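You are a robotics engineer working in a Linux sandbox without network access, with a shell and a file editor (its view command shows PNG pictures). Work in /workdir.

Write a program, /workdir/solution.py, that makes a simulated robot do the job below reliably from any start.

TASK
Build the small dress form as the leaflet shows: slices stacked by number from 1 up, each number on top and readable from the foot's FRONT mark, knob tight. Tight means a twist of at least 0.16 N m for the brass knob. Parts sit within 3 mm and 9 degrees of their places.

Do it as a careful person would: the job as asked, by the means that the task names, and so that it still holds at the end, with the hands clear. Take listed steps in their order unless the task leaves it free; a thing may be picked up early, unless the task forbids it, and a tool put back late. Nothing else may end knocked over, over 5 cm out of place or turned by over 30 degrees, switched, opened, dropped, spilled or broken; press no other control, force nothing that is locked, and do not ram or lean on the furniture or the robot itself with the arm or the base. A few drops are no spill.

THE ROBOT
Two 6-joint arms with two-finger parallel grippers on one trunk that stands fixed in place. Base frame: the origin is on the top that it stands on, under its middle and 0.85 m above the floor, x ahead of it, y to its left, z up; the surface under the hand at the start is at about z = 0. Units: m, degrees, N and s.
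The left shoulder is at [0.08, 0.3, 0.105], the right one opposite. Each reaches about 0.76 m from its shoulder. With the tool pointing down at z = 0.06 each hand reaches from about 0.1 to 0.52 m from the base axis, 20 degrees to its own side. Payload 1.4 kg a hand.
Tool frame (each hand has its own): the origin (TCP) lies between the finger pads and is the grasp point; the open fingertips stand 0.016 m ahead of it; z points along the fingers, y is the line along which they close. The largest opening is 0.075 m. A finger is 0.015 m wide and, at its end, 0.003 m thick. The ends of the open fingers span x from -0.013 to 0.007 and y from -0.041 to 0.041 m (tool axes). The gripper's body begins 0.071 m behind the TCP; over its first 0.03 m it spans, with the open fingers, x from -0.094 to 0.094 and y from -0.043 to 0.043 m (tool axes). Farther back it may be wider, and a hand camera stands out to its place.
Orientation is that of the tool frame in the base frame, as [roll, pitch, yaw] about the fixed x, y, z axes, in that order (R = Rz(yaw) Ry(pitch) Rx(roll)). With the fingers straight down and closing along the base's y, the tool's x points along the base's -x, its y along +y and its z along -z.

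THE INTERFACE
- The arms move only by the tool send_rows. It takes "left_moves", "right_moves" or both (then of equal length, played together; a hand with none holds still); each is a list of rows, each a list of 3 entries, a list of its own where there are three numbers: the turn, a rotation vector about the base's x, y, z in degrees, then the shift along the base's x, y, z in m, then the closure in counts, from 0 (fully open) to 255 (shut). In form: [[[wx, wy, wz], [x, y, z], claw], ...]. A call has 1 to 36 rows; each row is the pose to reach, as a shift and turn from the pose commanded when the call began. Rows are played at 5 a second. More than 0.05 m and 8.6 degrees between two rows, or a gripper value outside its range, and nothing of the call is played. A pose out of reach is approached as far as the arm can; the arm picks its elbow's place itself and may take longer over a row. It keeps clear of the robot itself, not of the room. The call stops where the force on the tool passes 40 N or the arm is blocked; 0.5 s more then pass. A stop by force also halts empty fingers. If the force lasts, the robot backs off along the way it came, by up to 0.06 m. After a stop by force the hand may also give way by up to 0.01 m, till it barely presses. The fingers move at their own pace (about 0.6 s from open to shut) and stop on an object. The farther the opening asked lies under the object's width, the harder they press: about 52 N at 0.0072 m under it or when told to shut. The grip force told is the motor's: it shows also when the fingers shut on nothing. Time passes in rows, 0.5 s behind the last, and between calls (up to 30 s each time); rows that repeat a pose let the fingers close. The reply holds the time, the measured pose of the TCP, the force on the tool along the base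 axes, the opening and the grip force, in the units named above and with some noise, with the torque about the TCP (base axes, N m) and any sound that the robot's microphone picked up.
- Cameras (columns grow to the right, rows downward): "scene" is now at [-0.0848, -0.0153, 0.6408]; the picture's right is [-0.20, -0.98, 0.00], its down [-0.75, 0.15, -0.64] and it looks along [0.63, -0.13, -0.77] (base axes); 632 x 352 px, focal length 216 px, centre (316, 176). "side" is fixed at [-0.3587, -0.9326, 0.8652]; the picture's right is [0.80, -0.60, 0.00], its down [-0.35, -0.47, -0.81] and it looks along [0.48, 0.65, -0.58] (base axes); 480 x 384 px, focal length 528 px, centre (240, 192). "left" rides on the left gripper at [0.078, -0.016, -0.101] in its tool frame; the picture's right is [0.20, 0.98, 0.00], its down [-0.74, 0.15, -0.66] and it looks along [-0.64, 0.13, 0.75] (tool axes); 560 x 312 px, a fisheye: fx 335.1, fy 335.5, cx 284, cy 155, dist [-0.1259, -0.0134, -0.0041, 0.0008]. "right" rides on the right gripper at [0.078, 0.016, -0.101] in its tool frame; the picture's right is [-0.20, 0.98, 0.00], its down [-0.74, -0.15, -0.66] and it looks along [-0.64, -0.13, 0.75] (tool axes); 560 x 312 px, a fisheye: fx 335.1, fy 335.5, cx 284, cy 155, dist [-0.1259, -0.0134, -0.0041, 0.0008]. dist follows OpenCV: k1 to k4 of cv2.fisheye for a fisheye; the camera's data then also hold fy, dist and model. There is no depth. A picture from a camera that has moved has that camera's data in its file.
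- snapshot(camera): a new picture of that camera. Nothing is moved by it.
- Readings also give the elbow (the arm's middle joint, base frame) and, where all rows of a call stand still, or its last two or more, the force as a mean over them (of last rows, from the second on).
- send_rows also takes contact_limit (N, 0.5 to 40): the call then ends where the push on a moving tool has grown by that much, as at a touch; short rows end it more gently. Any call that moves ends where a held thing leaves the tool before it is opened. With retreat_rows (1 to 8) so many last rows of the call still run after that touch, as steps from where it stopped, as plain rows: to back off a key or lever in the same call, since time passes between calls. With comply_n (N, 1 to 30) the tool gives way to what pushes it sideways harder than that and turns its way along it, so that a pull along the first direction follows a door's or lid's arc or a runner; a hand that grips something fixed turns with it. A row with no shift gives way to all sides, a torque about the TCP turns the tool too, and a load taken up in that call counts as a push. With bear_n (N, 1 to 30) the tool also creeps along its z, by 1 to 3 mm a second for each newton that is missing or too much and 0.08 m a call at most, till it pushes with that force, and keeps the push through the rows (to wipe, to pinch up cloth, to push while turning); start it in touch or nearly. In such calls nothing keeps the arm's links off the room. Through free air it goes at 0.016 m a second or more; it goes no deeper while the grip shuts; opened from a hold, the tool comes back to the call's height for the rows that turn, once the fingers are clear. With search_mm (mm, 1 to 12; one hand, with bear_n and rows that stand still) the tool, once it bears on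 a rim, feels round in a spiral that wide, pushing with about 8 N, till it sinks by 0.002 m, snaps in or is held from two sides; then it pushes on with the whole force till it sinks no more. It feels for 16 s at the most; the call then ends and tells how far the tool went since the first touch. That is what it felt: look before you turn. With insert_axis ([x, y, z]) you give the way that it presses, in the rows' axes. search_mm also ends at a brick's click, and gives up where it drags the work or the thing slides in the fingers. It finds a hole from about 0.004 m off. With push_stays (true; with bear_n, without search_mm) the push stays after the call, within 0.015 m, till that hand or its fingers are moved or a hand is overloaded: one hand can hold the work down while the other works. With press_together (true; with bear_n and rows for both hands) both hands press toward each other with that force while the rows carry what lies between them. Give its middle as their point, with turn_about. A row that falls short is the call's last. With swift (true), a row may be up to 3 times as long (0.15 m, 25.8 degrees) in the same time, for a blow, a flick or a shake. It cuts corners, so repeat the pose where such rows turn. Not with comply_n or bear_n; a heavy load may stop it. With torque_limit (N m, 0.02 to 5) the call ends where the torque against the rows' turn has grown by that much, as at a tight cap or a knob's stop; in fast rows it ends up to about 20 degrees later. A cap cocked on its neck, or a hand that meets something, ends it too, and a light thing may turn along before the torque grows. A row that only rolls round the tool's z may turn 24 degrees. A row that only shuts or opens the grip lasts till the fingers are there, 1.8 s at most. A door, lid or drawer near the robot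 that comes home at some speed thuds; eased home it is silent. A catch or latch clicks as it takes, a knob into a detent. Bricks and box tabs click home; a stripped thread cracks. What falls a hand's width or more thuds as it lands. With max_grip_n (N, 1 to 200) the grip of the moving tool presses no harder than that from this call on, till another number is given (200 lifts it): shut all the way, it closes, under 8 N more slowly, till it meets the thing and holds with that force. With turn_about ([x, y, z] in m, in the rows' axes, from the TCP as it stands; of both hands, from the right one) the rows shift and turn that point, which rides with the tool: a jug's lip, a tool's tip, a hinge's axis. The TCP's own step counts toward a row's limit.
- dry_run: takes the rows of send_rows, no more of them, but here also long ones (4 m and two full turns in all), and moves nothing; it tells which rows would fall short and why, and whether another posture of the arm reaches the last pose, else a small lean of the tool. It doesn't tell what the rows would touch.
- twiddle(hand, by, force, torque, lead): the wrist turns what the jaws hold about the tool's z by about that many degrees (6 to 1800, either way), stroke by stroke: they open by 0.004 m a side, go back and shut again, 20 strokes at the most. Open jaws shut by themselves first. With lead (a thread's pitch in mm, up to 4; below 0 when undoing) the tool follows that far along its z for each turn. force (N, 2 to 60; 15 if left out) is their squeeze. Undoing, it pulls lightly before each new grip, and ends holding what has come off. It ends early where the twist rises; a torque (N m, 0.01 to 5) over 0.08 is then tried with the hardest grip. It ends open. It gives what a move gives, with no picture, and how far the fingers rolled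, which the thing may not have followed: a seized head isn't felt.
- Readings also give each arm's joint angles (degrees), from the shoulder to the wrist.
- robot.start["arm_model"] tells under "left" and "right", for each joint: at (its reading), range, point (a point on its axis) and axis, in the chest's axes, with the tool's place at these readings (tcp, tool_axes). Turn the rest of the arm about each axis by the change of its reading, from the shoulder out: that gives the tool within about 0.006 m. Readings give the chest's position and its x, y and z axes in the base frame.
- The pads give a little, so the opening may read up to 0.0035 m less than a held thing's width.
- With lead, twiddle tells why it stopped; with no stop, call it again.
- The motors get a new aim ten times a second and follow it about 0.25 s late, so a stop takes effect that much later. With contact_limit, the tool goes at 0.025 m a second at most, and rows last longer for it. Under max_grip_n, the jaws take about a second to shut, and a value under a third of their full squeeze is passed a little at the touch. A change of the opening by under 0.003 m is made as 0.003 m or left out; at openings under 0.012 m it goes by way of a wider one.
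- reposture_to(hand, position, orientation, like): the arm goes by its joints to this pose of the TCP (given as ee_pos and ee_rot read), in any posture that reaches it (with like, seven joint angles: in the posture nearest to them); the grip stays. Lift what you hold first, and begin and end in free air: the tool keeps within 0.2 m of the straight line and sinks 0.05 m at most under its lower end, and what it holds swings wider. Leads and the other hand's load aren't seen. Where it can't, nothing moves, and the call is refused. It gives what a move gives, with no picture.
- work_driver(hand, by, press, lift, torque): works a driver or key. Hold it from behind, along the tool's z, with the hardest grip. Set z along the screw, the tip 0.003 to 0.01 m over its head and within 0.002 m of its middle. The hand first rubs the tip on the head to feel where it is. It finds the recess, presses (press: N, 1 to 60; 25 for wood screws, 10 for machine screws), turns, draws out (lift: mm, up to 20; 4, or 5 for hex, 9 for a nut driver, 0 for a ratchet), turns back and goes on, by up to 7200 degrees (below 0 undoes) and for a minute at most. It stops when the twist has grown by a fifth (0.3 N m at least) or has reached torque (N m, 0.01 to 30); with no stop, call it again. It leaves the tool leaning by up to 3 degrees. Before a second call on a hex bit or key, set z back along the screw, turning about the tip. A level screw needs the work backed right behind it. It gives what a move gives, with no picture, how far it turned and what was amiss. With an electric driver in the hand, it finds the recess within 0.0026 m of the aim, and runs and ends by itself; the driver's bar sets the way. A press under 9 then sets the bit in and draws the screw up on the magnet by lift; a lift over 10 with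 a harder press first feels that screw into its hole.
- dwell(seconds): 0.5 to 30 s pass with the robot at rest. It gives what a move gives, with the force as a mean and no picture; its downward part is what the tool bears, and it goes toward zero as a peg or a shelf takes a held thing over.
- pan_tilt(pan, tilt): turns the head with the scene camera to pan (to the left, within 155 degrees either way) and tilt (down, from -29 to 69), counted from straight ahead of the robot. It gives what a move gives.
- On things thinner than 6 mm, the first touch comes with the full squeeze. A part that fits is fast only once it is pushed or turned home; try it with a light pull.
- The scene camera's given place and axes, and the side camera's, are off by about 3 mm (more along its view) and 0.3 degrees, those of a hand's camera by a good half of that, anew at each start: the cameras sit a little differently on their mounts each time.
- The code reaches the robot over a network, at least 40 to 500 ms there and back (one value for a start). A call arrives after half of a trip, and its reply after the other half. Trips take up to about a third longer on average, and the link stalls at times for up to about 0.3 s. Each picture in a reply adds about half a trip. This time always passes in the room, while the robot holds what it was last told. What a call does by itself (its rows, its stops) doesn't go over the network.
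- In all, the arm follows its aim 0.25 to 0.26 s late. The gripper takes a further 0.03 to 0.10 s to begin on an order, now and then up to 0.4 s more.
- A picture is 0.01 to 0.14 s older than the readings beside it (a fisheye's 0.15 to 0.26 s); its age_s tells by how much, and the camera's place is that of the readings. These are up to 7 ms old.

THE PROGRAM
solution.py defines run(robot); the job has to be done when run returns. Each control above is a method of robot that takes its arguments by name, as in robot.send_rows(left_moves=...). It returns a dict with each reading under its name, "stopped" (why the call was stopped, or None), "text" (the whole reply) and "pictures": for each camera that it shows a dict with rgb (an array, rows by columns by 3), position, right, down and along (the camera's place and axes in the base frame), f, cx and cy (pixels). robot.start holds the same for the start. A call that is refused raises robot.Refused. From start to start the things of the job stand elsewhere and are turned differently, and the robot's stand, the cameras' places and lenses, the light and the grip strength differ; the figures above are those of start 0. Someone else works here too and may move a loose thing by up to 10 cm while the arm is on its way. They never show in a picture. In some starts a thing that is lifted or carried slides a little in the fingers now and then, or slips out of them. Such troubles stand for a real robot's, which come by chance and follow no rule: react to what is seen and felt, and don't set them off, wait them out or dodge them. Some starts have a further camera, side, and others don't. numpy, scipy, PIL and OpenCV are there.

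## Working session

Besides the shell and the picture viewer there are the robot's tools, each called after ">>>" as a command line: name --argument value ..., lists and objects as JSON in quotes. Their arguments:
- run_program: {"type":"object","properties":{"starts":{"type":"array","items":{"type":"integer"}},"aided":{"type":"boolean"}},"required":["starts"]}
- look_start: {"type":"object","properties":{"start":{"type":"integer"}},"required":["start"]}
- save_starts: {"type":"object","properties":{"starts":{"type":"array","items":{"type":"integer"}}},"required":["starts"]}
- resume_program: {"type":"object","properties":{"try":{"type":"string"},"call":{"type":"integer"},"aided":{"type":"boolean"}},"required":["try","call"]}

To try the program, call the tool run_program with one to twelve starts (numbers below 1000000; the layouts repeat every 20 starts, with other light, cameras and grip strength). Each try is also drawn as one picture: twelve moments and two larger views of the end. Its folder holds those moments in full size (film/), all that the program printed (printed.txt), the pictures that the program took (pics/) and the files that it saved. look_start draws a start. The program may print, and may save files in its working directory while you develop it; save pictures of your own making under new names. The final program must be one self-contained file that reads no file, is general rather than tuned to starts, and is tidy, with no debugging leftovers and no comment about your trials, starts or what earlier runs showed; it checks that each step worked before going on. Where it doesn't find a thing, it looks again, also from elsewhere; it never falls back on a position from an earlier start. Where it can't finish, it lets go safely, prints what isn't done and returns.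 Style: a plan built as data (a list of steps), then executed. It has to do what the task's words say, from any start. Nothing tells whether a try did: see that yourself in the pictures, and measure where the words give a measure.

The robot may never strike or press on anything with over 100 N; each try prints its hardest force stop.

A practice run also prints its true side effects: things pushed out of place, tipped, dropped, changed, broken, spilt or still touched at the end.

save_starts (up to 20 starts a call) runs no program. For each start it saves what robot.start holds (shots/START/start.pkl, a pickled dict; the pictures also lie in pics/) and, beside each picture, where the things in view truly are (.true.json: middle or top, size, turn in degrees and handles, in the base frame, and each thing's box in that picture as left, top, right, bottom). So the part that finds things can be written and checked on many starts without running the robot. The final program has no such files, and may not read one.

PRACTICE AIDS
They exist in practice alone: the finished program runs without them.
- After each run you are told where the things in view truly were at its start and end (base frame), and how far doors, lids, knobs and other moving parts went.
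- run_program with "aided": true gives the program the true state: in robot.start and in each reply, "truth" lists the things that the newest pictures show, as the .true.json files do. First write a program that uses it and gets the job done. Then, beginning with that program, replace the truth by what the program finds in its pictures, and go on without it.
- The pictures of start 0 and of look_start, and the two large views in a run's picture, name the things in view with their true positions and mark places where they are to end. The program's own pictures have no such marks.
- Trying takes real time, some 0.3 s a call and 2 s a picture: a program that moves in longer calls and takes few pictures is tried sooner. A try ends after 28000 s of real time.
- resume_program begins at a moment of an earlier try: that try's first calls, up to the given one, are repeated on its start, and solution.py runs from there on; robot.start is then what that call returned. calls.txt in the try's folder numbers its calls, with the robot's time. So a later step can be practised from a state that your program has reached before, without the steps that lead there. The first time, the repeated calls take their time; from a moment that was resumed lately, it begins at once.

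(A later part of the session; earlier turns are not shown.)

```bash
cd /workdir && cat src/45_finding.py src/50_planning.py
```

```text
# ---------------------------------------------------------------- finding the parts

# Length, width and bulge of the slices in mm, from number 1 up.
SLICES = [(90, 58, 1), (87, 56, 2), (82, 54, 2), (75, 50, 1), (69, 46, 0), (62, 42, 0), (65, 49, -1),
          (72, 53, -2), (78, 58, -4), (80, 54, -2), (86, 48, 0), (94, 42, 1), (68, 34, 1)]
FOOT = Thing("foot", [0.156, 0.116, 0.018], boss=0.018, mark=[0, -0.038])
SPINE = Spine("spine", [0.012, 0.012, 0.253], weight=1.4)
BLOCK = Block("block", [0.036, 0.036, 0.048])       # in which the spine stands at first
KNOB = Knob("knob", [0.029, 0.029, 0.0235], weight=0.9)
STACK = [Thing("column", [0.032, 0.032, 0.030]), Thing("hem", [0.096, 0.059, 0.009]),
         *[Thing("slice %d" % (i + 1), [length / 1e3, width / 1e3, 0.012], bulge / 1e3, mark=[0.017, 0])
           for i, (length, width, bulge) in enumerate(SLICES)],
         Thing("neck", [0.026, 0.026, 0.020]), Thing("cap", [0.033, 0.033, 0.009])]
ROLLERS = {part.name: part for part in STACK + [KNOB] if part.tall()}     # these can fall on their sides
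MAT = 0.008
PITCH = 0.002
BLANK = 0.04        # less fine detail than this is no lettering


def level_grid(low, high, pitch, z):
    xs, ys = (np.arange(a, b, pitch) for a, b in zip(low, high))
    return np.stack(np.broadcast_arrays(xs[:, None], ys, z), -1)


def mosaic(views, points):
    """Logarithms of the colours on a grid of points, from the views that see them best; and where any does."""
    total, weights = 0, 1e-9
    for view in views:
        weight = view.quality(points)[..., None] ** 2
        total = total + weight * np.log(view.sample(view.project(points)) + 8)
        weights = weights + weight
    return (total / weights).astype(np.float32), cv2.erode(weights[..., 0], np.ones((13, 13))) > 1e-4


def ring_mean(image, inner, outer):
    radius = np.hypot(*np.mgrid[-8:9, -8:9]) * PITCH
    ring = (radius >= inner) & (radius <= outer)
    return cv2.filter2D(image, -1, ring / ring.sum())


def peaks(scores, grids, least, most):
    """The points of level grids at which the scores peak, the highest first."""
    scores, grids = np.array(scores), np.array(grids)
    best = scores.max(0)
    i, j = np.nonzero((best == cv2.dilate(best, np.ones((9, 9)))) & (best > least))
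    return grids[scores.argmax(0)[i, j], i, j][np.argsort(-best[i, j])[:most]]


def spots(views, low, high):
    """Places that look like a hole, dark in an even ring, and places that look like brass."""
    grids, holes, brass = [level_grid(low, high, PITCH, z) for z in np.arange(0.01, 0.06, 0.009)], [], []
    for grid in grids:
        colour, seen = mosaic(views, grid)
        grey = colour.mean(2)
        around = ring_mean(grey, 0.0095, 0.012)
        uneven = np.sqrt(np.maximum(ring_mean(grey ** 2, 0.0095, 0.012) - around ** 2, 0))
        holes.append(seen * (around - uneven - ring_mean(grey, 0, 0.005)))
        brass.append(seen * ring_mean(colour @ np.float32([-0.5, 1.5, -1]), 0, 0.014))
    return peaks(holes, grids, 0.3, 45), peaks(brass[1:3], grids[1:3], 0.4, 3)


def best_views(views, point, count=8):
    quality = np.array([view.quality(point[None])[0] for view in views])
    return [views[i] for i in np.argsort(-quality)[:count] if quality[i] > 0]


def lettering(thing, views):
    """How much fine detail there is where the thing's lettering should be."""
    patch = level_grid(np.subtract(thing.mark, 0.008), np.add(thing.mark, 0.008), 0.001, -thing.boss)
    grey = mosaic(views, thing.p + patch @ thing.R.T)[0].mean(2)
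    return (grey - cv2.blur(grey, (7, 7))).std()


def readable(thing, views):
    """A thing, turned end for end if its lettering is on the other side."""
    ways = [thing, thing.at(thing.p, thing.R @ QUARTERS[2])]
    return max(ways, key=lambda way: lettering(way, views)) if thing.mark else thing


def support_of(thing, views):
    miss, contrast, _ = compare(thing, views, 3)
    return np.sum(np.exp(-0.25 * miss ** 2) * (contrast > 8)) / max(len(miss), 14)


def parts_around(hole, views):
    """The parts whose outlines best go with a hole, fitted."""
    axes = (yawed(yaw_of(hole.R)) if hole.tilt() < 9 else hole.R) @ QUARTERS
    guesses = [part.at(hole.p, R) for part in [FOOT] + STACK for R in axes[:4 if part.bulge else 2]]
    guesses = [guess for guess in guesses if -0.008 < guess.bottom()[2] < 0.03 and (guess.round() or guess.tilt() < 20)]
    guesses.sort(key=lambda guess: -support_of(guess, views[:4]))
    spread = UPRIGHT if hole.tilt() < 4 else ANY_WAY
    return [fit(readable(guess, views), views, spread, (4, 3, 2, 2)) for guess in guesses[:4]]


def on_its_side(part, views, low, high):
    """Fits of a tall round part, lying, to the patches between two corners that stand out."""
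    grid = level_grid(low, high, PITCH, MAT / 2 + part.size[0] / 2)
    colour, seen = mosaic(views, grid)
    standing_out = np.linalg.norm(cv2.GaussianBlur(colour, None, 3) - cv2.GaussianBlur(colour, None, 8), axis=2)
    fits = []
    for spot in peaks([seen * standing_out], [grid], 0.05, 16):
        near = best_views(views, spot, 5)
        for R in yawed(np.arange(0, 360, 30.0)) @ turn([0, np.pi / 2, 0]):
            fits.append(fit(part.at(spot + R[:, 2] * part.size[2] / 2, R), near, [0.01, 0.01, 0.004, 0.02, 0.02, 0.3], (10, 7, 5, 3, 2, 2)))
    note("lying", [("%.2f" % f.support, f.middle() * 1e3) for f in sorted(fits, key=lambda f: -f.support)[:4]])
    return [guess for guess in fits
            if guess.support > 0.65 and abs(guess.middle()[2] - grid[0, 0, 2]) < MAT and to_fixtures(guess.middle()) > 0.01]


def recognise(views, low, high, dropped=None):
    """The parts with a hole, and the knob, that the views show between two corners, by name."""
    holes, brass = spots(views, low, high)
    fits = on_its_side(dropped, views, low, high) if dropped is not None else []
    for spot in holes:
        near = best_views(views, spot)
        hole = max((fit(Hole("hole", [HOLE] * 3).at(spot, yawed(yaw)), near, ANY_WAY) for yaw in (0.0, 30.0, 60.0)),
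                   key=lambda hole: hole.support)
        if hole.support > 0.4:
            fits += parts_around(hole, near)
    for spot in brass:
        fits += [fit(KNOB.at(spot * [1, 1, 0] + z * UP, np.eye(3)), best_views(views, spot), UPRIGHT, (8, 6, 4, 3, 2, 2))
                 for z in (0.024, 0.032)]
    found = {}
    for part in sorted(fits, key=lambda part: -part.support):
        taken = any(np.linalg.norm(part.p - other.p) < 0.015 for other in found.values())
        if part.support > 0.5 and part.name not in found and not taken:
            found[part.name] = part
    return found


def find_spine(views, low, high):
    """The spine standing between two corners: even between two upright edges, from wherever it is seen."""
    grid, total, weights = level_grid(low, high, 0.003, 0.0), 0, 12
    axis = grid[..., None, :] + np.linspace(0.06, 0.16, 6)[:, None] * UP
    for view in views:
        across = unit(np.cross(axis - view.p, UP))
        colours = [view.sample(view.project(axis + aside * across).reshape(len(grid), -1, 2)).reshape(axis.shape)
                   for aside in (-0.011, -0.0035, 0.0035, 0.011)]
        left, within, right = np.sqrt(np.linalg.norm(np.diff(colours, axis=0), axis=-1))
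        seen = view.sees(axis)
        total, weights = total + (seen * (np.minimum(left, right) - within)).sum(2), weights + seen.sum(2)
    guesses = [SPINE.at(spot + (MAT + SPINE.size[2]) * UP, yawed(yaw))
               for spot in peaks([total / weights], [grid], 0, 4) for yaw in (0.0, 30.0, 60.0)]
    fits = [fit(guess, views, [0.005, 0.005, 0, 0.005, 0.005, 0.2]) for guess in guesses]
    return max((spine for spine in fits if spine.support > 0.65), key=lambda spine: spine.support, default=None)


# ---------------------------------------------------------------- free paths

EFFORT = np.array([1.0, 1.0, 1.0, 0.6, 0.6, 0.4])       # how much a degree of each joint counts on a path
BODY = [[0.0, 0.0, 0.05, 0.7], [0.06, 0.3, 0.075, 0.18], [0.06, -0.3, 0.075, 0.18]]     # neck and shoulders, as posts
BENCH = np.array([[-0.15, -0.56], [0.54, 0.51]])        # corners of the work area; things may stand around it
HEADROOM = 0.42                                         # above this, the arms may leave the work area
FLOOR = 0.035                                           # paths stay above whatever lies on the bench
CORNERS = [[0.43, y, 0.12, 0.3] for y in (-0.48, 0.48)]  # left alone until they have been looked at

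# Boxes (lower and upper corner) around the fixtures at the work area's edge: a bin, a press with its
# bed, anvil, ram and lever, and the tray of a machine.
FIXTURES = np.array([[[-0.2, -0.7, -1], [0.17, -0.465, 0.1]], [[0.3, -0.7, -1], [0.6, -0.47, 0.023]],
                     [[0.325, -0.7, -1], [0.435, -0.477, 0.043]], [[0.35, -0.7, -1], [0.6, -0.508, 0.25]],
                     [[0.3, -0.7, 0.25], [0.39, -0.51, 0.34]], [[0.245, -0.7, 0.32], [0.335, -0.505, 0.435]],
                     [[0.488, -0.363, -1], [0.6, -0.252, 0.028]]])


def to_fixtures(points):
    """From each point to the nearest fixture; negative inside one."""
    outside = np.maximum(FIXTURES[:, 0] - points[..., None, :], points[..., None, :] - FIXTURES[:, 1])
    return (np.linalg.norm(np.maximum(outside, 0), axis=-1) + np.minimum(outside.max(-1), 0)).min(-1)


class Space:
    """What the arms keep clear of: the bench, the things on it, the surroundings and each other."""

    def __init__(self, bot):
        self.bot, self.things, self.unknown = bot, {}, CORNERS
        self.chance = np.random.default_rng(0)

    def other(self, arm):
        return self.bot.right if arm is self.bot.left else self.bot.left

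    def gaps(self, points, but=()):
        """From each point to the nearest thing or to the surroundings."""
        posts = np.vstack(BODY + self.unknown + [thing.posts() for name, thing in self.things.items() if name not in but])
        aside = np.linalg.norm(points[..., None, :2] - posts[:, :2], axis=-1) - posts[:, 2]
        above = points[..., None, 2] - posts[:, 3]
        to_posts = np.where((aside > 0) & (above > 0), np.hypot(aside, above), np.maximum(aside, above)).min(-1)
        inside = np.minimum(points[..., :2] - BENCH[0], BENCH[1] - points[..., :2]).min(-1)
        return np.min([to_posts, to_fixtures(points), np.maximum(inside, points[..., 2] - HEADROOM)], 0)

    def clearance(self, arm, qs, width=None, but=(), floor=FLOOR):
        """The least gap at each set of joint angles."""
        centres, radii = arm.balls(np.atleast_2d(qs), arm.width() if width is None else width)
        other = self.other(arm)
        theirs, their_radii = other.balls(other.aim[None], other.width())
        to_other = (np.linalg.norm(centres[:, :, None] - theirs[0], axis=3) - their_radii).min(2) - 0.02
        return (np.min([self.gaps(centres, but), to_other, centres[..., 2] - floor], 0) - radii).min(1)

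    def room_at(self, arm, p, R, **how):
        """Joint angles and clearances of many tool poses; minus one for those out of reach."""
        qs, gaps = arm.true.solve(p, R), np.full(len(p), -1.0)
        reached = arm.room(qs) > 4
        if reached.any():
            gaps[reached] = self.clearance(arm, qs[reached], **how)
        return qs, gaps

    def route(self, arm, goal, margin):
        """A free path to joint angles: the lowest plain one, else from two random trees that grow toward each other."""
        ends = np.array([arm.aim, goal])
        at_ends = self.clearance(arm, ends) - 0.003

        def toward(a, b):
            """The free part of a straight path, and whether that is all of it."""
            qs = np.linspace(a, b, int(np.abs((b - a) * EFFORT).max() / 2) + 2)
            away = np.linalg.norm((qs[:, None] - ends) * EFFORT, axis=2)
            free = self.clearance(arm, qs) > np.minimum(margin, (at_ends + 0.0006 * away).min(1))
            return qs[:None if free.all() else max(free.argmin(), 1)], free.all()

        def grow(tree, target):
            path = min(tree, key=lambda path: np.linalg.norm((path[-1] - target) * EFFORT))
            qs, arrived = toward(path[-1], target)
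            tree.append(np.vstack([path, qs[1:]]))
            return arrived

        p, R = arm.true.forward(ends)
        for rise in (0, 0.03, 0.06, 0.1):
            stops = np.vstack([ends[0], arm.true.solve(p + rise * UP, R, ends), goal]) if rise else ends
            if arm.room(stops).min() > 0:
                legs = [toward(a, b) for a, b in zip(stops, stops[1:])]
                if all(arrived for _, arrived in legs):
                    return np.vstack([qs for qs, _ in legs])
        trees, target = [[ends[:1]], [ends[1:]]], goal
        for attempt in range(300):
            first, second = trees[attempt % 2], trees[1 - attempt % 2]
            grow(first, target)
            if grow(second, first[-1][-1]):
                break
            target = ends[0] + self.chance.uniform(-0.2, 1.2) * (goal - ends[0])
            target = np.clip(target + self.chance.normal(size=6) * self.chance.uniform(5, 35), *arm.range)
        else:
            return None
        path = np.vstack([trees[0][-1], trees[1][-1][::-1]])
        for _ in range(40):
            a, b = np.sort(self.chance.integers(len(path), size=2))
            qs, arrived = toward(path[a], path[b])
            path = np.vstack([path[:a], qs, path[b + 1:]]) if arrived else path
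        return path

    def travel(self, arm, goal, settle=False):
        if arm.room(goal) < 1:
            raise Trouble("the %s hand cannot reach" % arm.name)
        arm.trim = np.zeros(6)
        for margin in (0.025, 0.014):
            path = self.route(arm, goal, margin)
            if path is not None:
                return arm.follow([*path[2:-1:2], goal], settle)
        note("stuck", arm.aim, goal, self.clearance(arm, np.array([arm.aim, goal])))
        raise Trouble("no free path for the %s arm" % arm.name)

    def reach(self, arm, p, R, settle=False):
        self.travel(arm, arm.true.solve(p, R), settle)

    def park(self, arm):
        p, R = np.array([0.27, 0.3 * arm.side, 0.17]), tool(0.0, 10.0)
        if np.linalg.norm(arm.pose()[0] - p) > 0.03:
            self.reach(arm, p, R)

    def peer(self, arm, point, heading, leans):
        """A close view of a point, from as near to a heading as the hand has room."""
        swing, lean, far = combinations([0, 10, -10, 20, -20, 30, -30, 45, -45, 90, -90, 180], leans, [0.075, 0.1, 0.13])
        R = tool(heading + swing, lean)
        qs, gaps = self.room_at(arm, point + 0.02 * R[..., 0] - far[:, None] * R[..., 2], R)
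        self.travel(arm, qs[np.argmax(np.minimum(gaps, 0.015))])
        return arm.look()

    def vantages(self, arm, points, count):
        """Postures from which the camera sees the points steeply, closely and from all sides."""
        eye, need, chosen = copy.copy(arm.eye), np.ones(len(points)), []
        for sector in np.linspace(-1, 1, count) * min(100, 18 * count):
            targets = points[self.chance.choice(len(points), 300, p=need / need.sum())]
            swing, lean, roll, far = self.chance.uniform([-35, -30, -0.3, 0.16], [35, 20, 0.3, 0.28], (300, 4)).T
            R = tool(arm.true.azimuth(targets) + sector + swing, lean) @ turn(roll[:, None] * [1, 0, 0])
            p = targets - R @ arm.mount[0] - far[:, None] * (R @ unit(np.array([-0.4, 0, 1])))
            qs, gaps = self.room_at(arm, p, R)
            options = []
            for q in qs[gaps > 0.03][:40]:
                eye.p, eye.R = arm.camera(q, arm.errors)
                options.append((eye.quality(points), q))
            if options:
                quality, q = max(options, key=lambda option: option[0] @ need)
                need = need * (1 - 0.7 * quality)
                chosen.append(q)
        return chosen
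```

```bash
cd /workdir && cat src/60_handling.py
```

```text
# ---------------------------------------------------------------- looking for things and moving them

SIDES = {"left": ([0.13, -0.08], [0.47, 0.49]), "right": ([0.13, -0.49], [0.47, 0.06])}
PATCHES = np.array([[x, y] for x in (0.2, 0.38) for y in (-0.38, -0.13, 0.13, 0.38)])
LEANING_VIEWS = [(0.03, 30, (0, 45, 90)), (0.05, 55, (90, 45, 0)), (0.17, 55, (0, 45, 90)), (0.29, 55, (90, 45, 10))]
RISE = 0.05             # how far above its place a thing is carried to and from
SPARE_PLACES = np.array([[x, y, MAT] for x in (0.24, 0.31, 0.38) for y in (-0.36, -0.29, -0.22, 0.22, 0.29, 0.36)])


def grasp_of(thing, heading, lean, depth):
    """Tool poses in a thing's own axes, with the fingertips so deep under its top."""
    angle = np.radians(lean)
    tips = 0.016 * np.cos(angle) + 0.007 * np.abs(np.sin(angle))
    behind = 0.008 * np.sin(angle)
    return [0, thing.bulge, 0] + (tips - depth)[..., None] * UP - behind[..., None] * ahead(heading), tool(heading, lean)


def rising(R):
    """The way up that keeps between the fingers' planes."""
    return unit(UP - R[..., 1] * R[..., 2:, 1])


class Bench(Space):
    """Knows where the things are, and moves the loose ones about."""

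    def __init__(self, bot):
        super().__init__(bot)
        self.fixed, self.lost = {"foot", "block"}, {}
        self.blocked = []       # tool poses at which the fingers did not get around a thing

    def arm_for(self, p):
        return self.bot.left if p[1] > 0 else self.bot.right

    def look_over(self, arm, low, high, count):
        self.park(self.other(arm))
        arm.grip(OPEN)
        views = []
        for q in self.vantages(arm, level_grid(low, high, 0.03, 0.02).reshape(-1, 3), count):
            self.travel(arm, q)
            views.append(arm.look())
        return views

    def remember(self, views, low, high, dropped=None):
        """Note what views show between two corners."""
        found, held = recognise(views, low, high, dropped), [arm.held.name for arm in self.bot.arms if arm.held is not None]
        spine = None if "spine" in [*self.things, *held] else find_spine(views, low, high)
        if spine is not None:
            self.things.update(spine=spine, block=BLOCK.at(spine.p * [1, 1, 0] + BLOCK.size[2] * UP, yawed(yaw_of(spine.R))))
            self.unknown = []
        for name, thing in found.items():
            taken = any(np.linalg.norm((thing.p - other.p) * [1, 1, 2]) < 0.015 for other in self.things.values() if other.name != name)
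            if not taken and name not in held and (name not in self.things or name not in self.fixed and thing.support > 0.8):
                self.things[name] = thing
        note("found", {name: round(float(thing.support), 2) for name, thing in found.items()})

    def survey(self, side):
        """Calibrate an arm on its side of the bench, with the foot's underside as the common zero, and see what is there."""
        arm, (low, high) = getattr(self.bot, side), SIDES[side]
        views = self.look_over(arm, low, high, 16)
        leaning = [self.peer(arm, np.array([0.3, 0.0, z]), -arm.side * heading, [lean])
                   for z, lean, headings in LEANING_VIEWS for heading in headings]
        calibrate(arm, views + leaning)
        views += leaning[:3]
        foot = recognise(views, [0.15, -0.15], [0.42, 0.12]).get("foot")
        if foot is None:
            raise Trouble("the foot was not found")
        shift = self.things.get("foot", foot).p * [1, 1, 0] - foot.bottom()
        arm.correct(arm.errors + np.r_[np.zeros(12), shift * 1e3, 0, 0])
        for view in views:
            view.p = view.p + shift
        self.things.setdefault("foot", foot.moved(shift, np.eye(3)))
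        self.remember(views, low, high)
        note("survey", side, arm.errors, "shift", shift * 1e3, "foot", foot.p * 1e3, yaw_of(foot.R), foot.support)

    def search(self, name):
        """Look for a thing around its last place, then patch by patch."""
        if name in self.things:
            self.lost[name] = self.things.pop(name).p
        last = self.lost.get(name, PATCHES[4])[:2]
        for middle in [last, *sorted(PATCHES, key=lambda patch: np.linalg.norm(patch - last))]:
            low, high = np.maximum(middle - 0.13, [0.06, -0.54]), np.minimum(middle + 0.13, [0.55, 0.53])
            self.remember(self.look_over(self.arm_for(middle), low, high, 6), low, high, ROLLERS.get(name) if name in self.lost else None)
            if name in self.things:
                return
        raise Trouble("the %s was not found" % name)

    def relook(self, arm, name, heading):
        """Look at a loose thing from just above it; if it has gone, find it again and give False."""
        thing = self.things[name]
        self.park(self.other(arm))
        arm.grip(OPEN)
        views = [self.peer(arm, thing.p, heading, [0, 20, -15])]
        spread = [0.01, 0.01, 0.002, 0, 0, 0.2] if thing.tilt() < 4 else [0.004, 0.004, 0.002, 0.05, 0.05, 0.1]
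        seen = max((fit(thing, views, spread, reaches) for reaches in ((12, 8, 5, 3, 2, 2), (5, 3, 2, 2))),
                   key=lambda guess: guess.support)
        note("relook", name, "%.2f" % seen.support, seen.p * 1e3, "%.1f" % yaw_of(seen.R), "by", (seen.p - thing.p) * 1e3, thing=seen)
        if seen.support < 0.56:
            self.search(name)
            return False
        upright = readable(seen, views)
        seen.face_down = upright.face_down = bool(seen.mark) and lettering(upright, views) < BLANK
        self.things[name] = seen if seen.face_down else upright
        return self.things[name].R[:, 0] @ thing.R[:, 0] > 0

    def take(self, arm, thing, grasp):
        """Pick a thing up with the tool at a pose given in the thing's axes."""
        p, R = thing.p + thing.R @ grasp[0], thing.R @ grasp[1]
        arm.grip(thing.gape())
        self.reach(arm, p + RISE * rising(R), R)
        arm.way_out = p + RISE * rising(R), R
        arm.move(p, R, step=0.008, settle=True)
        note("at", thing.name, (arm.pose()[0] - p) * 1e3)
        if arm.gap() > 0.004:
            self.blocked.append((p, R))
            raise Trouble("the fingers did not get around the %s" % thing.name)
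        self.grip(arm, thing)
        self.back_off(arm)

    def grip(self, arm, thing):
        """Shut the fingers on a thing, which they centre and square up."""
        if abs(arm.grip(0, rows=4) + 0.001 - thing.size[1]) > 0.004:
            raise Trouble("the fingers missed the %s" % thing.name)
        held = arm.hold(thing)
        note("grip", thing.name, arm.width(), held.p * 1e3)
        square = turn(np.cross(held.R[:, 2], unit(held.R[:, 2] * [1, 0, 1])))
        arm.held = held.moved(held.middle() * [1, 0, 1] - square @ held.middle(), square)
        arm.origin, arm.load = self.things.pop(thing.name), thing.weight

    def back_off(self, arm):
        way_out, arm.way_out = arm.way_out, None
        arm.move(*way_out, step=0.012)

    def gauge(self, arm):
        """See how far a thing has slid up or down in the fingers."""
        thing = arm.carried()
        seen = locate(thing, arm.look(), [0.0003, 0.0003, 0.002, 0.003, 0.003, 0.003], [0], range(-9, 5))
        note("gauge", seen.name, "%.2f" % seen.support, (seen.p - thing.p) * 1e3, thing=seen)
        if seen.support > 0.62:
            arm.hold(thing.moved((seen.p - thing.p) * UP, np.eye(3)))

    def release(self, arm):
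        """Open the fingers and give what they held, placed on the bench."""
        thing = arm.carried()
        arm.held, arm.load = None, 0.0
        arm.follow([arm.joints()])
        arm.grip(thing.gape())
        return thing

    def put(self, arm, goal):
        """Set what a hand holds down so that it lies like goal."""
        self.reach(arm, *arm.holding(goal.p + RISE * UP, goal.R))
        arm.way_out = arm.holding(goal.p + RISE * UP, goal.R)
        arm.move(*arm.holding(goal.p + 0.005 * UP, goal.R), step=0.01, settle=True)
        levels = np.arange(-0.004, -goal.bottom()[2] - 0.009, -0.004)
        level = arm.lower(lambda level: arm.holding(goal.p + level * UP, goal.R), levels, 0.003)
        thing = self.release(arm)
        note("put", goal.name, (thing.p - goal.p) * 1e3)
        self.things[goal.name] = goal.at(np.r_[thing.p[:2], goal.p[2] + level * (level < -0.005)], goal.R)
        self.back_off(arm)

    def shed(self, arm, lean):
        """Let go of what a hand holds at a lean, as low as it can over a free place."""
        hand = arm.hand_balls(OPEN)
        height = MAT + 0.004 - np.min(hand[:, :3] @ tool(0.0, lean)[2] - hand[:, 3])
        x, y, heading = combinations(np.arange(0.18, 0.42, 0.03), np.arange(-0.2, 0.37, 0.03) * arm.side, np.arange(0, 360, 15))
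        p, R = np.c_[x, y, 0 * x + height], tool(heading, lean + 0 * x)
        landing = p * [1, 1, 0] + (0.025 * ahead(heading) if lean < 0 else 0)
        room = np.minimum(self.gaps(landing + MAT * UP) - arm.held.size[0] / 2, 0.04)
        options = np.flatnonzero(room > min(room.max() - 0.01, 0.015))
        gaps = np.min([self.room_at(arm, p[options] + rise * UP, R[options], width=OPEN, floor=-1)[1] for rise in (0, RISE)], 0)
        best = options[np.argmax(np.minimum(gaps, 0.03) + 0.3 * room[options] + 0.002 * self.chance.random(len(options)))]
        note("shed", p[best], heading[best], room[best], gaps.max())
        self.reach(arm, p[best] + RISE * UP, R[best])
        arm.way_out = arm.pose()
        arm.move(p[best], R[best], step=0.01)
        self.lost[self.release(arm).name] = landing[best]
        self.back_off(arm)

    def room_over(self, arm, thing, p, R, floor):
        """The least gaps around a hand that comes down to tool poses for a thing, and above a floor."""
        return np.min([self.room_at(arm, p + rise * rising(R), R, floor=z, width=thing.gape(), but=[thing.name])[1]
                       for rise, z in [(0, -1), (RISE / 2, -1), (RISE, -1), (0, floor - 0.008)]], 0)

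    def grasps(self, arm, thing):
        """The roomiest grasps of a thing, best first: their merits, and their tool poses in its axes before and
        after the fingers shut. These differ where level fingers right a tall thing that leans."""
        leaning = thing.tilt() > 8
        headings, leans, depths, righting = combinations(*thing.ways_to_grasp(), range(1 + (leaning and thing.tall() and not thing.fallen())))
        depths = np.where(righting, depths.max(), depths)
        at, axes = grasp_of(thing, headings, leans, depths)
        roll = turn(-(righting * (ahead(headings + 90) @ thing.R[2]))[:, None] * ahead(headings))
        middle = -thing.size[2] / 2 * UP
        picks, turns = middle + np.einsum("nij,nj->ni", roll, at - middle), roll @ axes
        p, R = thing.p + picks @ thing.R.T, thing.R @ turns
        merits = np.minimum(self.room_over(arm, thing, p, R, 0.002 if leaning else thing.bottom()[2]), 0.008)
        merits -= (2e-4 if thing.fallen() else 4e-5) * (np.abs(leans) - np.abs(leans).min())
        merits -= 0.001 * righting + 0.3 * (depths.max() - depths) + 0.002 * np.abs(R[:, 2, 1])
        for where, turned in self.blocked:
            merits -= 0.006 * (np.linalg.norm(p - where, axis=1) + 0.03 * np.linalg.norm(R - turned, axis=(1, 2)) < 0.01)
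        best = np.argsort(-merits)[:24]
        return merits[best], (picks[best], turns[best]), (at[best], axes[best])

    def transfer(self, arm, thing, p, yaw):
        """The roomiest way for an arm to set a thing upright at p, turned as near to yaw as may be: its merit,
        the grasp and the thing as it would then lie."""
        merits, (picks, turns), (at, axes) = self.grasps(arm, thing)
        options = []
        for miss in np.arange(0, 360, 15.0):
            R, off = yawed(yaw + miss), abs(wrap(miss, thing.period()))
            putting = self.room_over(arm, thing, p + at @ R.T, R @ axes, p[2] - thing.size[2])
            total = merits + np.minimum(putting - 0.005, 0) - 0.006 * (off > 0) - 4e-5 * off
            options.append((total.max(), (picks[np.argmax(total)], turns[np.argmax(total)]), thing.at(p, R)))
        return max(options, key=lambda option: option[0])

    def stand_up(self, name):
        """Take a fallen part from above, tilt it toward upright and let it drop onto its end."""
        thing = self.things[name]
        arm = self.arm_for(thing.p)
        self.park(self.other(arm))
        merits, (picks, turns), _ = self.grasps(arm, thing)
        note("stand up", name, merits[0], lean_of(turns[0][2]))
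        if merits[0] < -0.03:
            raise Trouble("no way to take hold of the %s" % name)
        if self.relook(arm, name, heading_of(thing.R @ turns[0])):
            self.take(arm, self.things[name], (picks[0], turns[0]))
            self.shed(arm, np.sign(lean_of(turns[0][2])) * 58.0)

    def pulls_out(self, arm, name, place):
        """If a ring is hemmed in, take it by its wall and set it down at a place; gives whether it was."""
        thing = self.things[name]
        self.park(self.other(arm))
        plain = self.grasps(arm, thing)[0][0]
        if plain > 0.0025 or not thing.walls():
            return False
        options = [self.transfer(arm, wall, place, yaw_of(wall.R)) for wall in thing.walls()]
        side = np.argmax([merit for merit, _, _ in options])
        merit, grasp, goal = options[side]
        if merit < plain + 0.003:
            return False
        note("pull out", name, "plain %.1f" % (plain * 1e3), [float(round(o[0] * 1e3, 1)) for o in options], wrap(heading_of(thing.walls()[side].R @ grasp[1])))
        if self.relook(arm, name, heading_of(thing.walls()[side].R @ grasp[1])):
            self.take(arm, self.things[name].walls()[side], grasp)
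            self.put(arm, goal)
            self.search(name)
        return True

    def carry(self, name, p, yaw):
        """Move a thing to p with whichever arm suits, turning it toward yaw; from an awkward place, to a better one first."""
        thing, near = self.things[name], self.arm_for(self.things[name].p)
        spare = sorted(SPARE_PLACES[self.gaps(SPARE_PLACES, [name]) > thing.size[0] / 2 + 0.01] + thing.size[2] * UP,
                       key=lambda place: np.linalg.norm(place - thing.p))
        if spare and self.pulls_out(near, name, spare[0]):
            return
        options = []
        for arm, place, cost in [(near, p, 0), (self.other(near), p, 0), *[(near, place, 0.008) for place in spare[:4]]]:
            self.park(self.other(arm))
            merit, grasp, goal = self.transfer(arm, thing, place, yaw)
            options.append((merit - cost, arm, grasp, goal))
            if merit > -0.012:
                break
        merit, arm, grasp, goal = max(options, key=lambda option: option[0])
        if merit < -0.03:
            raise Trouble("no way to take hold of the %s" % name)
        heading = heading_of(thing.R @ grasp[1])
        note("carry", name, arm.name, "merit %.1f" % (merit * 1e3), "heading %.0f" % wrap(heading), "lean %.0f" % -np.degrees(np.arcsin((self.things[name].R @ grasp[1])[2, 0])), "roll %.0f" % np.degrees(np.arcsin((self.things[name].R @ grasp[1])[2, 1])), "to yaw %.0f" % yaw_of(goal.R))
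        if self.relook(arm, name, heading):
            self.take(arm, self.things[name], grasp)
            self.put(arm, goal)
```

```bash
cd /workdir && cat src/70_building.py src/80_plan.py
```

```text
# ---------------------------------------------------------------- building the dress form

SOCKET = 0.028          # depth of the foot's socket
PLAY_ON_STUD = 0.0035   # of a part's hole
LEAN = 57.0             # of a hand that threads: its body then passes beside the spine
KNOB_GRASP = np.array(52.0), 0.017      # lean and depth
STROKE = 80.0           # degrees that the wrist can turn the knob in one go
SEATED = 0.1            # N m by which the twist grows when the knob meets the cap
TIGHT = 0.22            # N m to which it is then tightened
PRESS = 9.0             # N with which the foot is held down meanwhile
TIPS = np.array([0.005, 0.0, 0.016])    # where the fingers touch it, in tool axes
DIPS = np.array([[-1.5, -1.5, 0], [-3, -3, -1], [0, 0, -1], [1, -3, 0], [-3, 1, 0], [2, 2, 0]])     # mm, tried in turn
STAGES = np.array([[x, y, 0] for x in (0.15, 0.165, 0.41) for y in (0.03, 0.06, 0.0, 0.09, -0.04)])


class Builder(Bench):
    """The steps of the job. The right hand does all the work on the spine.

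    A part taken from above cannot pass down the tall spine. So each is first laid on the knob, which
    serves as a stand until its own turn comes, and is then taken again with a leaning hand.
    """

    def __init__(self, bot):
        super().__init__(bot)
        self.hand, self.stacked = bot.right, []
        self.offsets = [np.zeros(3)]        # from where the right hand holds parts to where the left camera sees them

    def heading(self):
        """The way along the foot in which the hand points when it works on the spine."""
        return 60 + wrap(yaw_of(self.things["foot"].R) - 60, 180)

    def grasp_heading(self, part):
        """The way in a part's own axes in which the hand points when it threads it; round parts leave it the roomier side."""
        return self.heading() - yaw_of(self.things["foot"].R) - 15 * part.round()

    def draw_spine(self):
        """Take the spine out of its block."""
        arm = self.hand
        if "spine" not in self.things:
            self.search("spine")
        self.relook(arm, "foot", self.heading() - 45)
        spine = self.things["spine"]
        azimuth = arm.true.azimuth(spine.p)
        heading = azimuth + wrap(yaw_of(spine.R) - azimuth, 90)
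        p, R = spine.bottom() + 0.102 * UP - 0.008 * ahead(heading), tool(heading, 62.0)
        self.reach(arm, p - 0.07 * ahead(heading), R)
        seen = locate(spine, arm.look(), [0.002, 0.002, 0, 0.003, 0.003, 0], ups=[0])
        note("sight", "%.2f" % seen.support, (seen.p - spine.p) * 1e3, thing=seen)
        if seen.support < 0.5:
            self.lost["spine"] = self.things.pop("spine").p
            raise Trouble("the spine has gone from its place")
        self.things["spine"] = spine.at(seen.p, yawed(heading))
        arm.way_out, p = arm.pose(), p + seen.p - spine.p
        arm.move(p, R, step=0.012, settle=True)
        self.grip(arm, self.things["spine"])
        arm.held.bare, arm.way_out = spine.size[2], None
        arm.move(p + 0.03 * UP, R, step=0.005)
        arm.move(p + 0.075 * UP, R, step=0.01)

    def watch_end(self):
        """Let the left camera tell how the held spine stands over the socket; gives by how much that was news."""
        foot, spine = self.things["foot"], self.hand.carried()
        views = [self.peer(self.bot.left, foot.p + 0.02 * UP, heading, [20, 35, 5]) for heading in (-45, -125)]
        pairs = [(locate(foot, view, [0.003, 0.003, 0.003, 0, 0, 0.02]),
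                  locate(spine, view, [0.004, 0.004, 0.003, 0.04, 0.04, 0.02], ups=range(-15, 16, 3))) for view in views]
        if max(hole.support for hole, _ in pairs) < 0.6:
            self.lost["foot"] = self.things.pop("foot").p
            raise Trouble("the foot has gone from its place")
        end, top = (foot.p + triangulated(views, foot.p, [seen.bottom() + up * seen.R[:, 2] - hole.p for hole, seen in pairs])
                    for up in (0, 0.08))
        axes = turn(np.cross(spine.R[:, 2], unit(top - end))) @ spine.R
        self.hand.hold(spine.at(end + spine.size[2] * axes[:, 2], axes))
        note("watch", ["%.2f %.2f" % (a.support, b.support) for a, b in pairs], "end", (end - spine.bottom()) * 1e3, "turn", np.degrees(rotvec(axes @ spine.R.T)), thing=self.hand.carried())
        return np.linalg.norm(end - spine.bottom())

    def sees_planted(self, spine):
        """Whether the top of the held spine is as low as it is when the spine stands on the socket's floor."""
        view = self.peer(self.bot.left, spine.p, -30, [55, 62])
        self.park(self.bot.left)
        seen = locate(spine.topmost(), view, [0.003, 0.003, 0.003, 0.02, 0.02, 0.03], ups=range(-6, 34, 3))
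        note("planted", "%.2f" % seen.support, (seen.p - spine.p) * 1e3, thing=seen)
        return seen.p[2] - spine.p[2] < SOCKET / 2

    def plant(self):
        """Tilt the spine so that a corner dips into the foot's socket, slide that to the socket's corner and right it."""
        arm = self.hand
        if "spine" in self.fixed:
            return
        if "foot" not in self.things:
            self.search("foot")
        if arm.held is None:
            self.draw_spine()
        socket, axes = self.things["foot"].p, yawed(self.heading())
        planted = SPINE.at(socket + (SPINE.size[2] - SOCKET) * UP, axes)

        def pose(bottom, tilt=0.0):
            R = axes @ turn(np.radians(tilt) * np.array([-1, 1, 0]))
            return arm.holding(socket + axes @ bottom / 1e3 + arm.held.size[2] * R[:, 2], R)

        def depth():
            return socket[2] - arm.carried().bottom()[2]

        self.reach(arm, *pose([0, 0, 45]))
        for offset in DIPS:
            for _ in range(3):
                arm.way_out = pose([0, 0, 45])
                arm.move(*pose([0, 0, 15]), step=0.01, settle=True)
                if self.watch_end() < 0.005:
                    break
            self.park(self.bot.left)
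            end, push = arm.held.bottom(), axes @ [0.5, 0.5, -0.5]
            arm.move(*pose(offset + [-2.5, -2.5, 7], 8), step=0.01, settle=True)
            arm.bear(arm.line(*pose(offset + [-2.5, -2.5, -3], 8), 0.001))
            note("   dip", (arm.carried().bottom() - socket) @ axes * 1e3)
            arm.bear(arm.line(*pose(offset + [4, 4, -4], 8), 0.0005), push, end, linger=0)
            note("   slid", (arm.carried().bottom() - socket) @ axes * 1e3)
            arm.bear(arm.line(*pose(offset + [2, 2, -10]), 0.002), push, end)
            note("insert", offset, (arm.carried().bottom() - socket) @ axes * 1e3)
            if depth() > 0.005:
                arm.bear(arm.line(*pose(offset + [1, 1, -SOCKET * 1e3]), 0.001), -0.5 * UP, end)
                note("   depth %.1f" % (depth() * 1e3))
                if depth() > 0.02 and self.sees_planted(planted):
                    break
            arm.bear(arm.line(*pose(offset + [0, 0, 15]), 0.002))
        else:
            raise Trouble("the spine did not go into the socket")
        self.release(arm)
        self.things["spine"] = planted
        self.fixed.add("spine")
        self.withdraw()

    def behind(self, p, R):
        """A pose of the open hand clear of the spine, behind one that is around it."""
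        return p - 0.075 * unit(R[:, 2] * [1, 1, 0]) + 0.01 * UP, R

    def withdraw(self):
        self.hand.way_out = self.behind(*self.hand.pose())
        self.back_off(self.hand)

    def find_all(self):
        for part in STACK + [KNOB]:
            if part.name not in self.things:
                self.search(part.name)

    def stage(self, name):
        """The freest place and heading for taking a part off the knob, the present place if that will do."""
        place, swing = combinations(np.arange(len(STAGES)), [15, -10, 40])
        p = STAGES[place.astype(int)]
        heading = self.hand.true.azimuth(p) + swing
        self.park(self.bot.left)
        hand = self.room_at(self.hand, p + 0.036 * UP, tool(heading, LEAN + 0 * swing), width=OPEN, but=["knob", name], floor=-1)[1]
        free = np.minimum(hand, self.gaps(p + 0.01 * UP, but=["knob", name]) - 0.05)
        best = np.argmax(np.minimum(free, 0.012) + 0.008 * (np.linalg.norm((p - self.things["knob"].p)[:, :2], axis=1) < 0.012))
        return p[best], heading[best]

    def lay_out(self, name):
        """Get a part onto the knob (the knob: onto the bench), turned so that the leaning hand can take it."""
        for _ in range(12):
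            if not {name, "knob"} <= set(self.things):
                self.find_all()
            place, heading = self.stage(name)
            part, knob = self.things[name], self.things["knob"]
            yaw = heading - self.grasp_heading(part)
            on_knob = part is knob or np.linalg.norm(part.bottom() - knob.p) < 0.012
            if knob.fallen() or part.fallen():
                self.stand_up("knob" if knob.fallen() else name)
            elif np.linalg.norm(knob.bottom() - place) > 0.012 and (part is knob or not on_knob):
                self.carry("knob", place + knob.size[2] * UP, 0.0)
            elif not on_knob:
                arm = self.arm_for(part.p)
                if self.relook(arm, "knob", arm.true.azimuth(knob.p)):
                    self.carry(name, self.things["knob"].p + part.size[2] * UP, yaw)
            elif part is not knob and abs(wrap(yaw_of(part.R) - yaw, part.period())) > 12:
                self.carry(name, knob.p + part.size[2] * UP, yaw)
            elif self.relook(self.hand, name, heading):
                part = self.things[name]
                part.R = part.R @ yawed(wrap(yaw_of(part.R) - yaw, part.period()) - yaw_of(part.R) + yaw)
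                return
        raise Trouble("the %s could not be laid out" % name)

    def fetch(self, name):
        """Take a part with a leaning hand, its number on top."""
        for _ in range(4):
            self.lay_out(name)
            part = self.things[name]
            grasp = KNOB_GRASP if name == "knob" else (np.array(LEAN), min(part.size[2] + 0.001, 0.015))
            self.take(self.hand, part, grasp_of(part, self.grasp_heading(part), *grasp))
            if not part.face_down:
                return
            self.shed(self.hand, LEAN - 120)      # tipped well past upright, it falls on over
        raise Trouble("the %s lies on its face" % name)

    def on_spine(self, level, swing=0.0, aside=(0, 0, 0)):
        """The hand's pose that has the held part's underside at a level above the spine's shoulder."""
        foot, top = self.things["foot"], self.things["spine"].p
        axis = unit(top - foot.p + SOCKET * UP)
        R = turn(np.cross(UP, axis)) @ yawed(swing) @ foot.R
        return self.hand.holding(top + (level + self.hand.held.size[2]) * axis + foot.R @ aside, R)

    def watch_top(self):
        """Let both hands' cameras tell where the spine's top is under the held part; gives how far off it is."""
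        spine, part = self.things["spine"], self.hand.carried()
        views = [self.hand.look(), self.peer(self.bot.left, spine.p + 0.012 * UP, -30, [55, 62])]
        self.hand.mask(views[1])
        seen = locate(part.moved(np.median(self.offsets, 0), np.eye(3)), views[1],
                      [0.001, 0.001, 0.002, 0.01, 0.01, 0.01], (-2, 0, 2), (-2, 0, 2))
        self.offsets.append(seen.p - part.p)
        tops = [locate(spine, view, [0.002, 0.002, 0.002, 0.01, 0.01, 0.03]) for view in views]
        if max(top.support for top in tops) < 0.45:
            raise Trouble("the spine is not where it should stand")
        for view in views:
            view.p[2] = spine.p[2]
        miss = triangulated(views, spine.p, np.array([tops[0].p - part.bottom(), tops[1].p - seen.bottom()]) * [1, 1, 0])
        spine.p = np.r_[(part.bottom() + miss)[:2], spine.p[2]]
        note("miss", miss * 1e3, "top", (spine.p - self.things["foot"].p)[:2] * 1e3, "%.2f %.2f %.2f" % (seen.support, tops[0].support, tops[1].support), (seen.p - part.p) * 1e3, thing=part)
        note("spine", thing=spine)
        return np.linalg.norm(miss)

    def thread(self, name, level):
        """Take a part and bring it over the stud, down to a level."""
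        arm, foot, spine = self.hand, self.things["foot"], self.things["spine"]
        self.fetch(name)
        spine.p = np.r_[foot.p[:2], spine.p[2]]
        over = self.on_spine(STUD + arm.held.size[1] / 2 + 0.006 - arm.held.size[2] / 2)
        self.reach(arm, *over)
        self.gauge(arm)
        arm.way_out = over
        for guess in (0, 0, 0.003, -0.003):
            for _ in range(3):
                arm.move(*self.on_spine(STUD + 0.007), step=0.01, settle=True)
                if self.watch_top() < 0.0022:
                    break
            spine.p = spine.p + guess * foot.R[:, 0]
            reached = arm.lower(self.on_spine, np.arange(0.006, level - 0.008, -0.006), 0.005)
            if level < reached < 0.006:
                for aside in (PLAY_ON_STUD, -PLAY_ON_STUD, 0):
                    arm.bear(arm.line(*self.on_spine(0.006, aside=[aside, aside, 0]), 0.001))
                reached = arm.lower(self.on_spine, [-0.005, level - 0.006], 0.005)
            for swing in (4.0, -4.0):
                if level < reached < 0.006:
                    note("   swing", swing)
                    arm.bear(arm.line(*self.on_spine(level - 0.003, swing), 0.002))
                    reached = arm.lower(self.on_spine, [level - 0.006], 0.005)
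            if reached < level:
                return
            arm.bear(arm.line(*self.on_spine(STUD + 0.007), 0.003))
        raise Trouble("the %s did not go onto the spine" % name)

    def seated(self):
        """The next part as it lies when it is stacked."""
        part, foot = STACK[len(self.stacked)], self.things["foot"]
        return part.at(foot.p + sum(other.size[2] for other in self.stacked + [part]) * UP, foot.R)

    def sees_seated(self, part):
        """Whether a part that left the fingers has slid down the spine."""
        self.park(self.bot.left)
        view = self.peer(self.hand, part.p, self.heading() - 20, [45, 35, 57])
        seen = locate(part, view, [0.002, 0.002, 0.002, 0.01, 0.01, 0.03])
        note("seated?", part.name, "%.2f" % seen.support, (seen.p - part.p) * 1e3, thing=seen)
        return seen.support > 0.72

    def stack(self, name):
        """Thread a part onto the spine and slide it down onto the one before."""
        if name in self.fixed:
            return
        arm, spine, part = self.hand, self.things["spine"], self.seated()
        seat = part.bottom()[2] - spine.p[2]
        if name in self.things or not self.sees_seated(part):
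            self.thread(name, -0.005)
            levels = np.linspace(-0.012, seat - 0.01, int(-seat / 0.045) + 2)[1:]
            reached = arm.lower(self.on_spine, levels, 0.012)
            note("   seat %.1f" % ((reached - seat) * 1e3))
            if reached > seat + 0.005 or arm.width() < part.size[1] - 0.006:
                raise Trouble("the %s stuck on the spine" % name)
            self.release(arm)
            arm.way_out = self.behind(*arm.pose())
        self.things[name] = part
        self.stacked.append(part)
        self.fixed.add(name)
        spine.bare = min(-seat - part.size[2], 0.2)
        spine.parts = [part.moved(-spine.R.T @ np.r_[part.p[:2], spine.p[2]], spine.R.T) for part in self.stacked]
        if arm.way_out is not None:
            self.back_off(arm)

    def set_knob(self):
        """Set the knob on the stud."""
        if "knob" in self.fixed:
            return
        self.thread("knob", 0.0105)
        self.release(self.hand)
        self.things["knob"] = KNOB.at(self.stacked[-1].p + (KNOB.size[2] + 0.004) * UP, np.eye(3))
        self.fixed.add("knob")
        self.withdraw()

    def at_knob(self, swing=0.0):
        """The hand's pose around the knob on the stud."""
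        knob = self.things["knob"]
        p, R = grasp_of(knob, np.array(self.heading() + swing), *KNOB_GRASP)
        return knob.p + p, R

    def swing(self):
        return wrap(yaw_of(self.hand.pose()[1] @ self.at_knob()[1].T))

    def swing_to(self, last, step, **options):
        """Swing the hand about the knob, step degrees a row."""
        first = self.swing()
        swings = np.linspace(first, last, int(abs(last - first) / step) + 2)[1:]
        aims = np.array([self.hand.true.solve(*self.at_knob(swing)) for swing in swings])
        if self.hand.room(aims).min() < 0:
            raise Trouble("the right hand cannot reach")
        self.hand.follow(aims, **options)

    def resists(self, last, step, torque):
        """Turn the knob; gives whether its twist grew by a torque before the hand got to a swing."""
        if abs(self.hand.grip(0, rows=4) - KNOB.size[1]) > 0.004:
            raise Trouble("the fingers missed the knob")
        resisted = False
        try:
            self.swing_to(last, step, torque_limit=torque)
        except Trouble:
            resisted = "torque" in str(self.bot.reading["stopped"])
            if not resisted:
                raise
        note("   turned to %.1f" % self.swing(), resisted, self.bot.reading["right_moment"], self.bot.reading["right_force"])
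        self.hand.grip(KNOB.gape())
        return resisted

    def steady(self):
        """Hold the foot down with the left fingertips, so that it cannot turn along with the knob."""
        arm, foot = self.bot.left, self.things["foot"]
        self.park(self.hand)
        arm.grip(0.012)
        p, R = grasp_of(foot, *combinations(self.heading() + np.arange(150, 211, 10), [50]), foot.boss)
        p = p + foot.p + 0.41 * foot.size[0] * ahead(self.heading())
        gaps = np.min([self.room_at(arm, p + rise * UP, R, but=["foot"], floor=-1)[1] for rise in (0, 0.015)], 0)
        p, R = p[np.argmax(gaps)], R[np.argmax(gaps)]
        note("steady", gaps * 1e3)
        way_out = p + 0.015 * UP - 0.03 * R[:, 2], R
        self.reach(arm, *way_out)
        arm.way_out = way_out
        arm.move(p + 0.006 * UP, R, step=0.01)
        arm.bear(arm.line(p, R, 0.002), -0.3 * PRESS * UP, TIPS)
        self.press()
        note("   pressed", (arm.pose()[0] - p) * 1e3, self.bot.reading["left_force"])
        if abs(arm.pose()[0][2] - p[2]) > 0.007:
            raise Trouble("the fingers missed the foot")

    def press(self):
        self.bot.left.bear([self.bot.left.aim], -PRESS * UP, TIPS, linger=0)

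    def screw(self):
        """Turn the knob on, stroke by stroke, until it meets the cap; then tighten it slowly."""
        arm, misses = self.hand, 0
        self.steady()
        arm.grip(KNOB.gape())
        self.reach(arm, *self.behind(*self.at_knob(-STROKE / 2)))
        arm.move(*self.at_knob(-STROKE / 2), step=0.012)
        arm.way_out = self.behind(*self.at_knob(-STROKE / 2))
        for _ in range(48):
            self.swing_to(0.0, 8.0)
            if self.resists(-STROKE, 3.5, SEATED):
                self.press()
                self.swing_to(-25.0, 8.0, settle=True)
                if self.resists(-40.0, 0.5, TIGHT):
                    return
                misses += 1
                if misses > 3:
                    break
        raise Trouble("the knob did not get tight")

    def recover(self):
        """Get both hands out of where they are, lay down the part they hold, and park them."""
        for arm in self.bot.arms:
            if arm.held is not None and arm.width() < arm.held.size[1] - 0.006:
                self.lost[arm.held.name] = arm.pose()[0]
                arm.held, arm.load = None, 0.0
            if arm.held is None:
                arm.grip(arm.width() + 0.016)
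            if arm.way_out is not None:
                self.back_off(arm)
        for arm in sorted(self.bot.arms, key=lambda arm: arm.held is not None):
            if arm.held is not None and arm.held.name != "spine":
                self.put(arm, arm.origin)
            if arm.held is None:
                self.park(arm)

    def give_up(self):
        """Lay down whatever is still in a hand, the spine on its side."""
        for arm in self.bot.arms:
            if arm.held is not None:
                self.shed(arm, lean_of(arm.held.R[:, 2]) - 90 * (arm.held.name == "spine"))
        self.recover()


# ---------------------------------------------------------------- the plan

PLAN = [("survey", "right"), ("survey", "left"), ("plant",), ("find_all",), *[("stack", part.name) for part in STACK],
        ("set_knob",), ("screw",), ("recover",)]
ATTEMPTS = 5


def works(builder, step):
    """Try a step once; gives whether it worked, and prints why if it did not."""
    try:
        getattr(builder, step[0])(*step[1:])
    except (Trouble, ValueError, builder.bot.robot.Refused) as trouble:
        print("%s: %s" % (" ".join(step), trouble))
        return False
    return True


def achieves(builder, step):
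    """Try a step until it works, getting both hands free between the attempts."""
    for _ in range(ATTEMPTS):
        if works(builder, step):
            return True
        if not any(works(builder, ("recover",)) for _ in range(ATTEMPTS)):
            break
    return False


def run(robot):
    builder = Builder(Bot(robot))
    for done, step in enumerate(PLAN):
        if not achieves(builder, step):
            works(builder, ("give_up",))
            print("Not done:", ", ".join(map(" ".join, PLAN[done:])))
            return
    print("The dress form is built and its knob is tight.")
```

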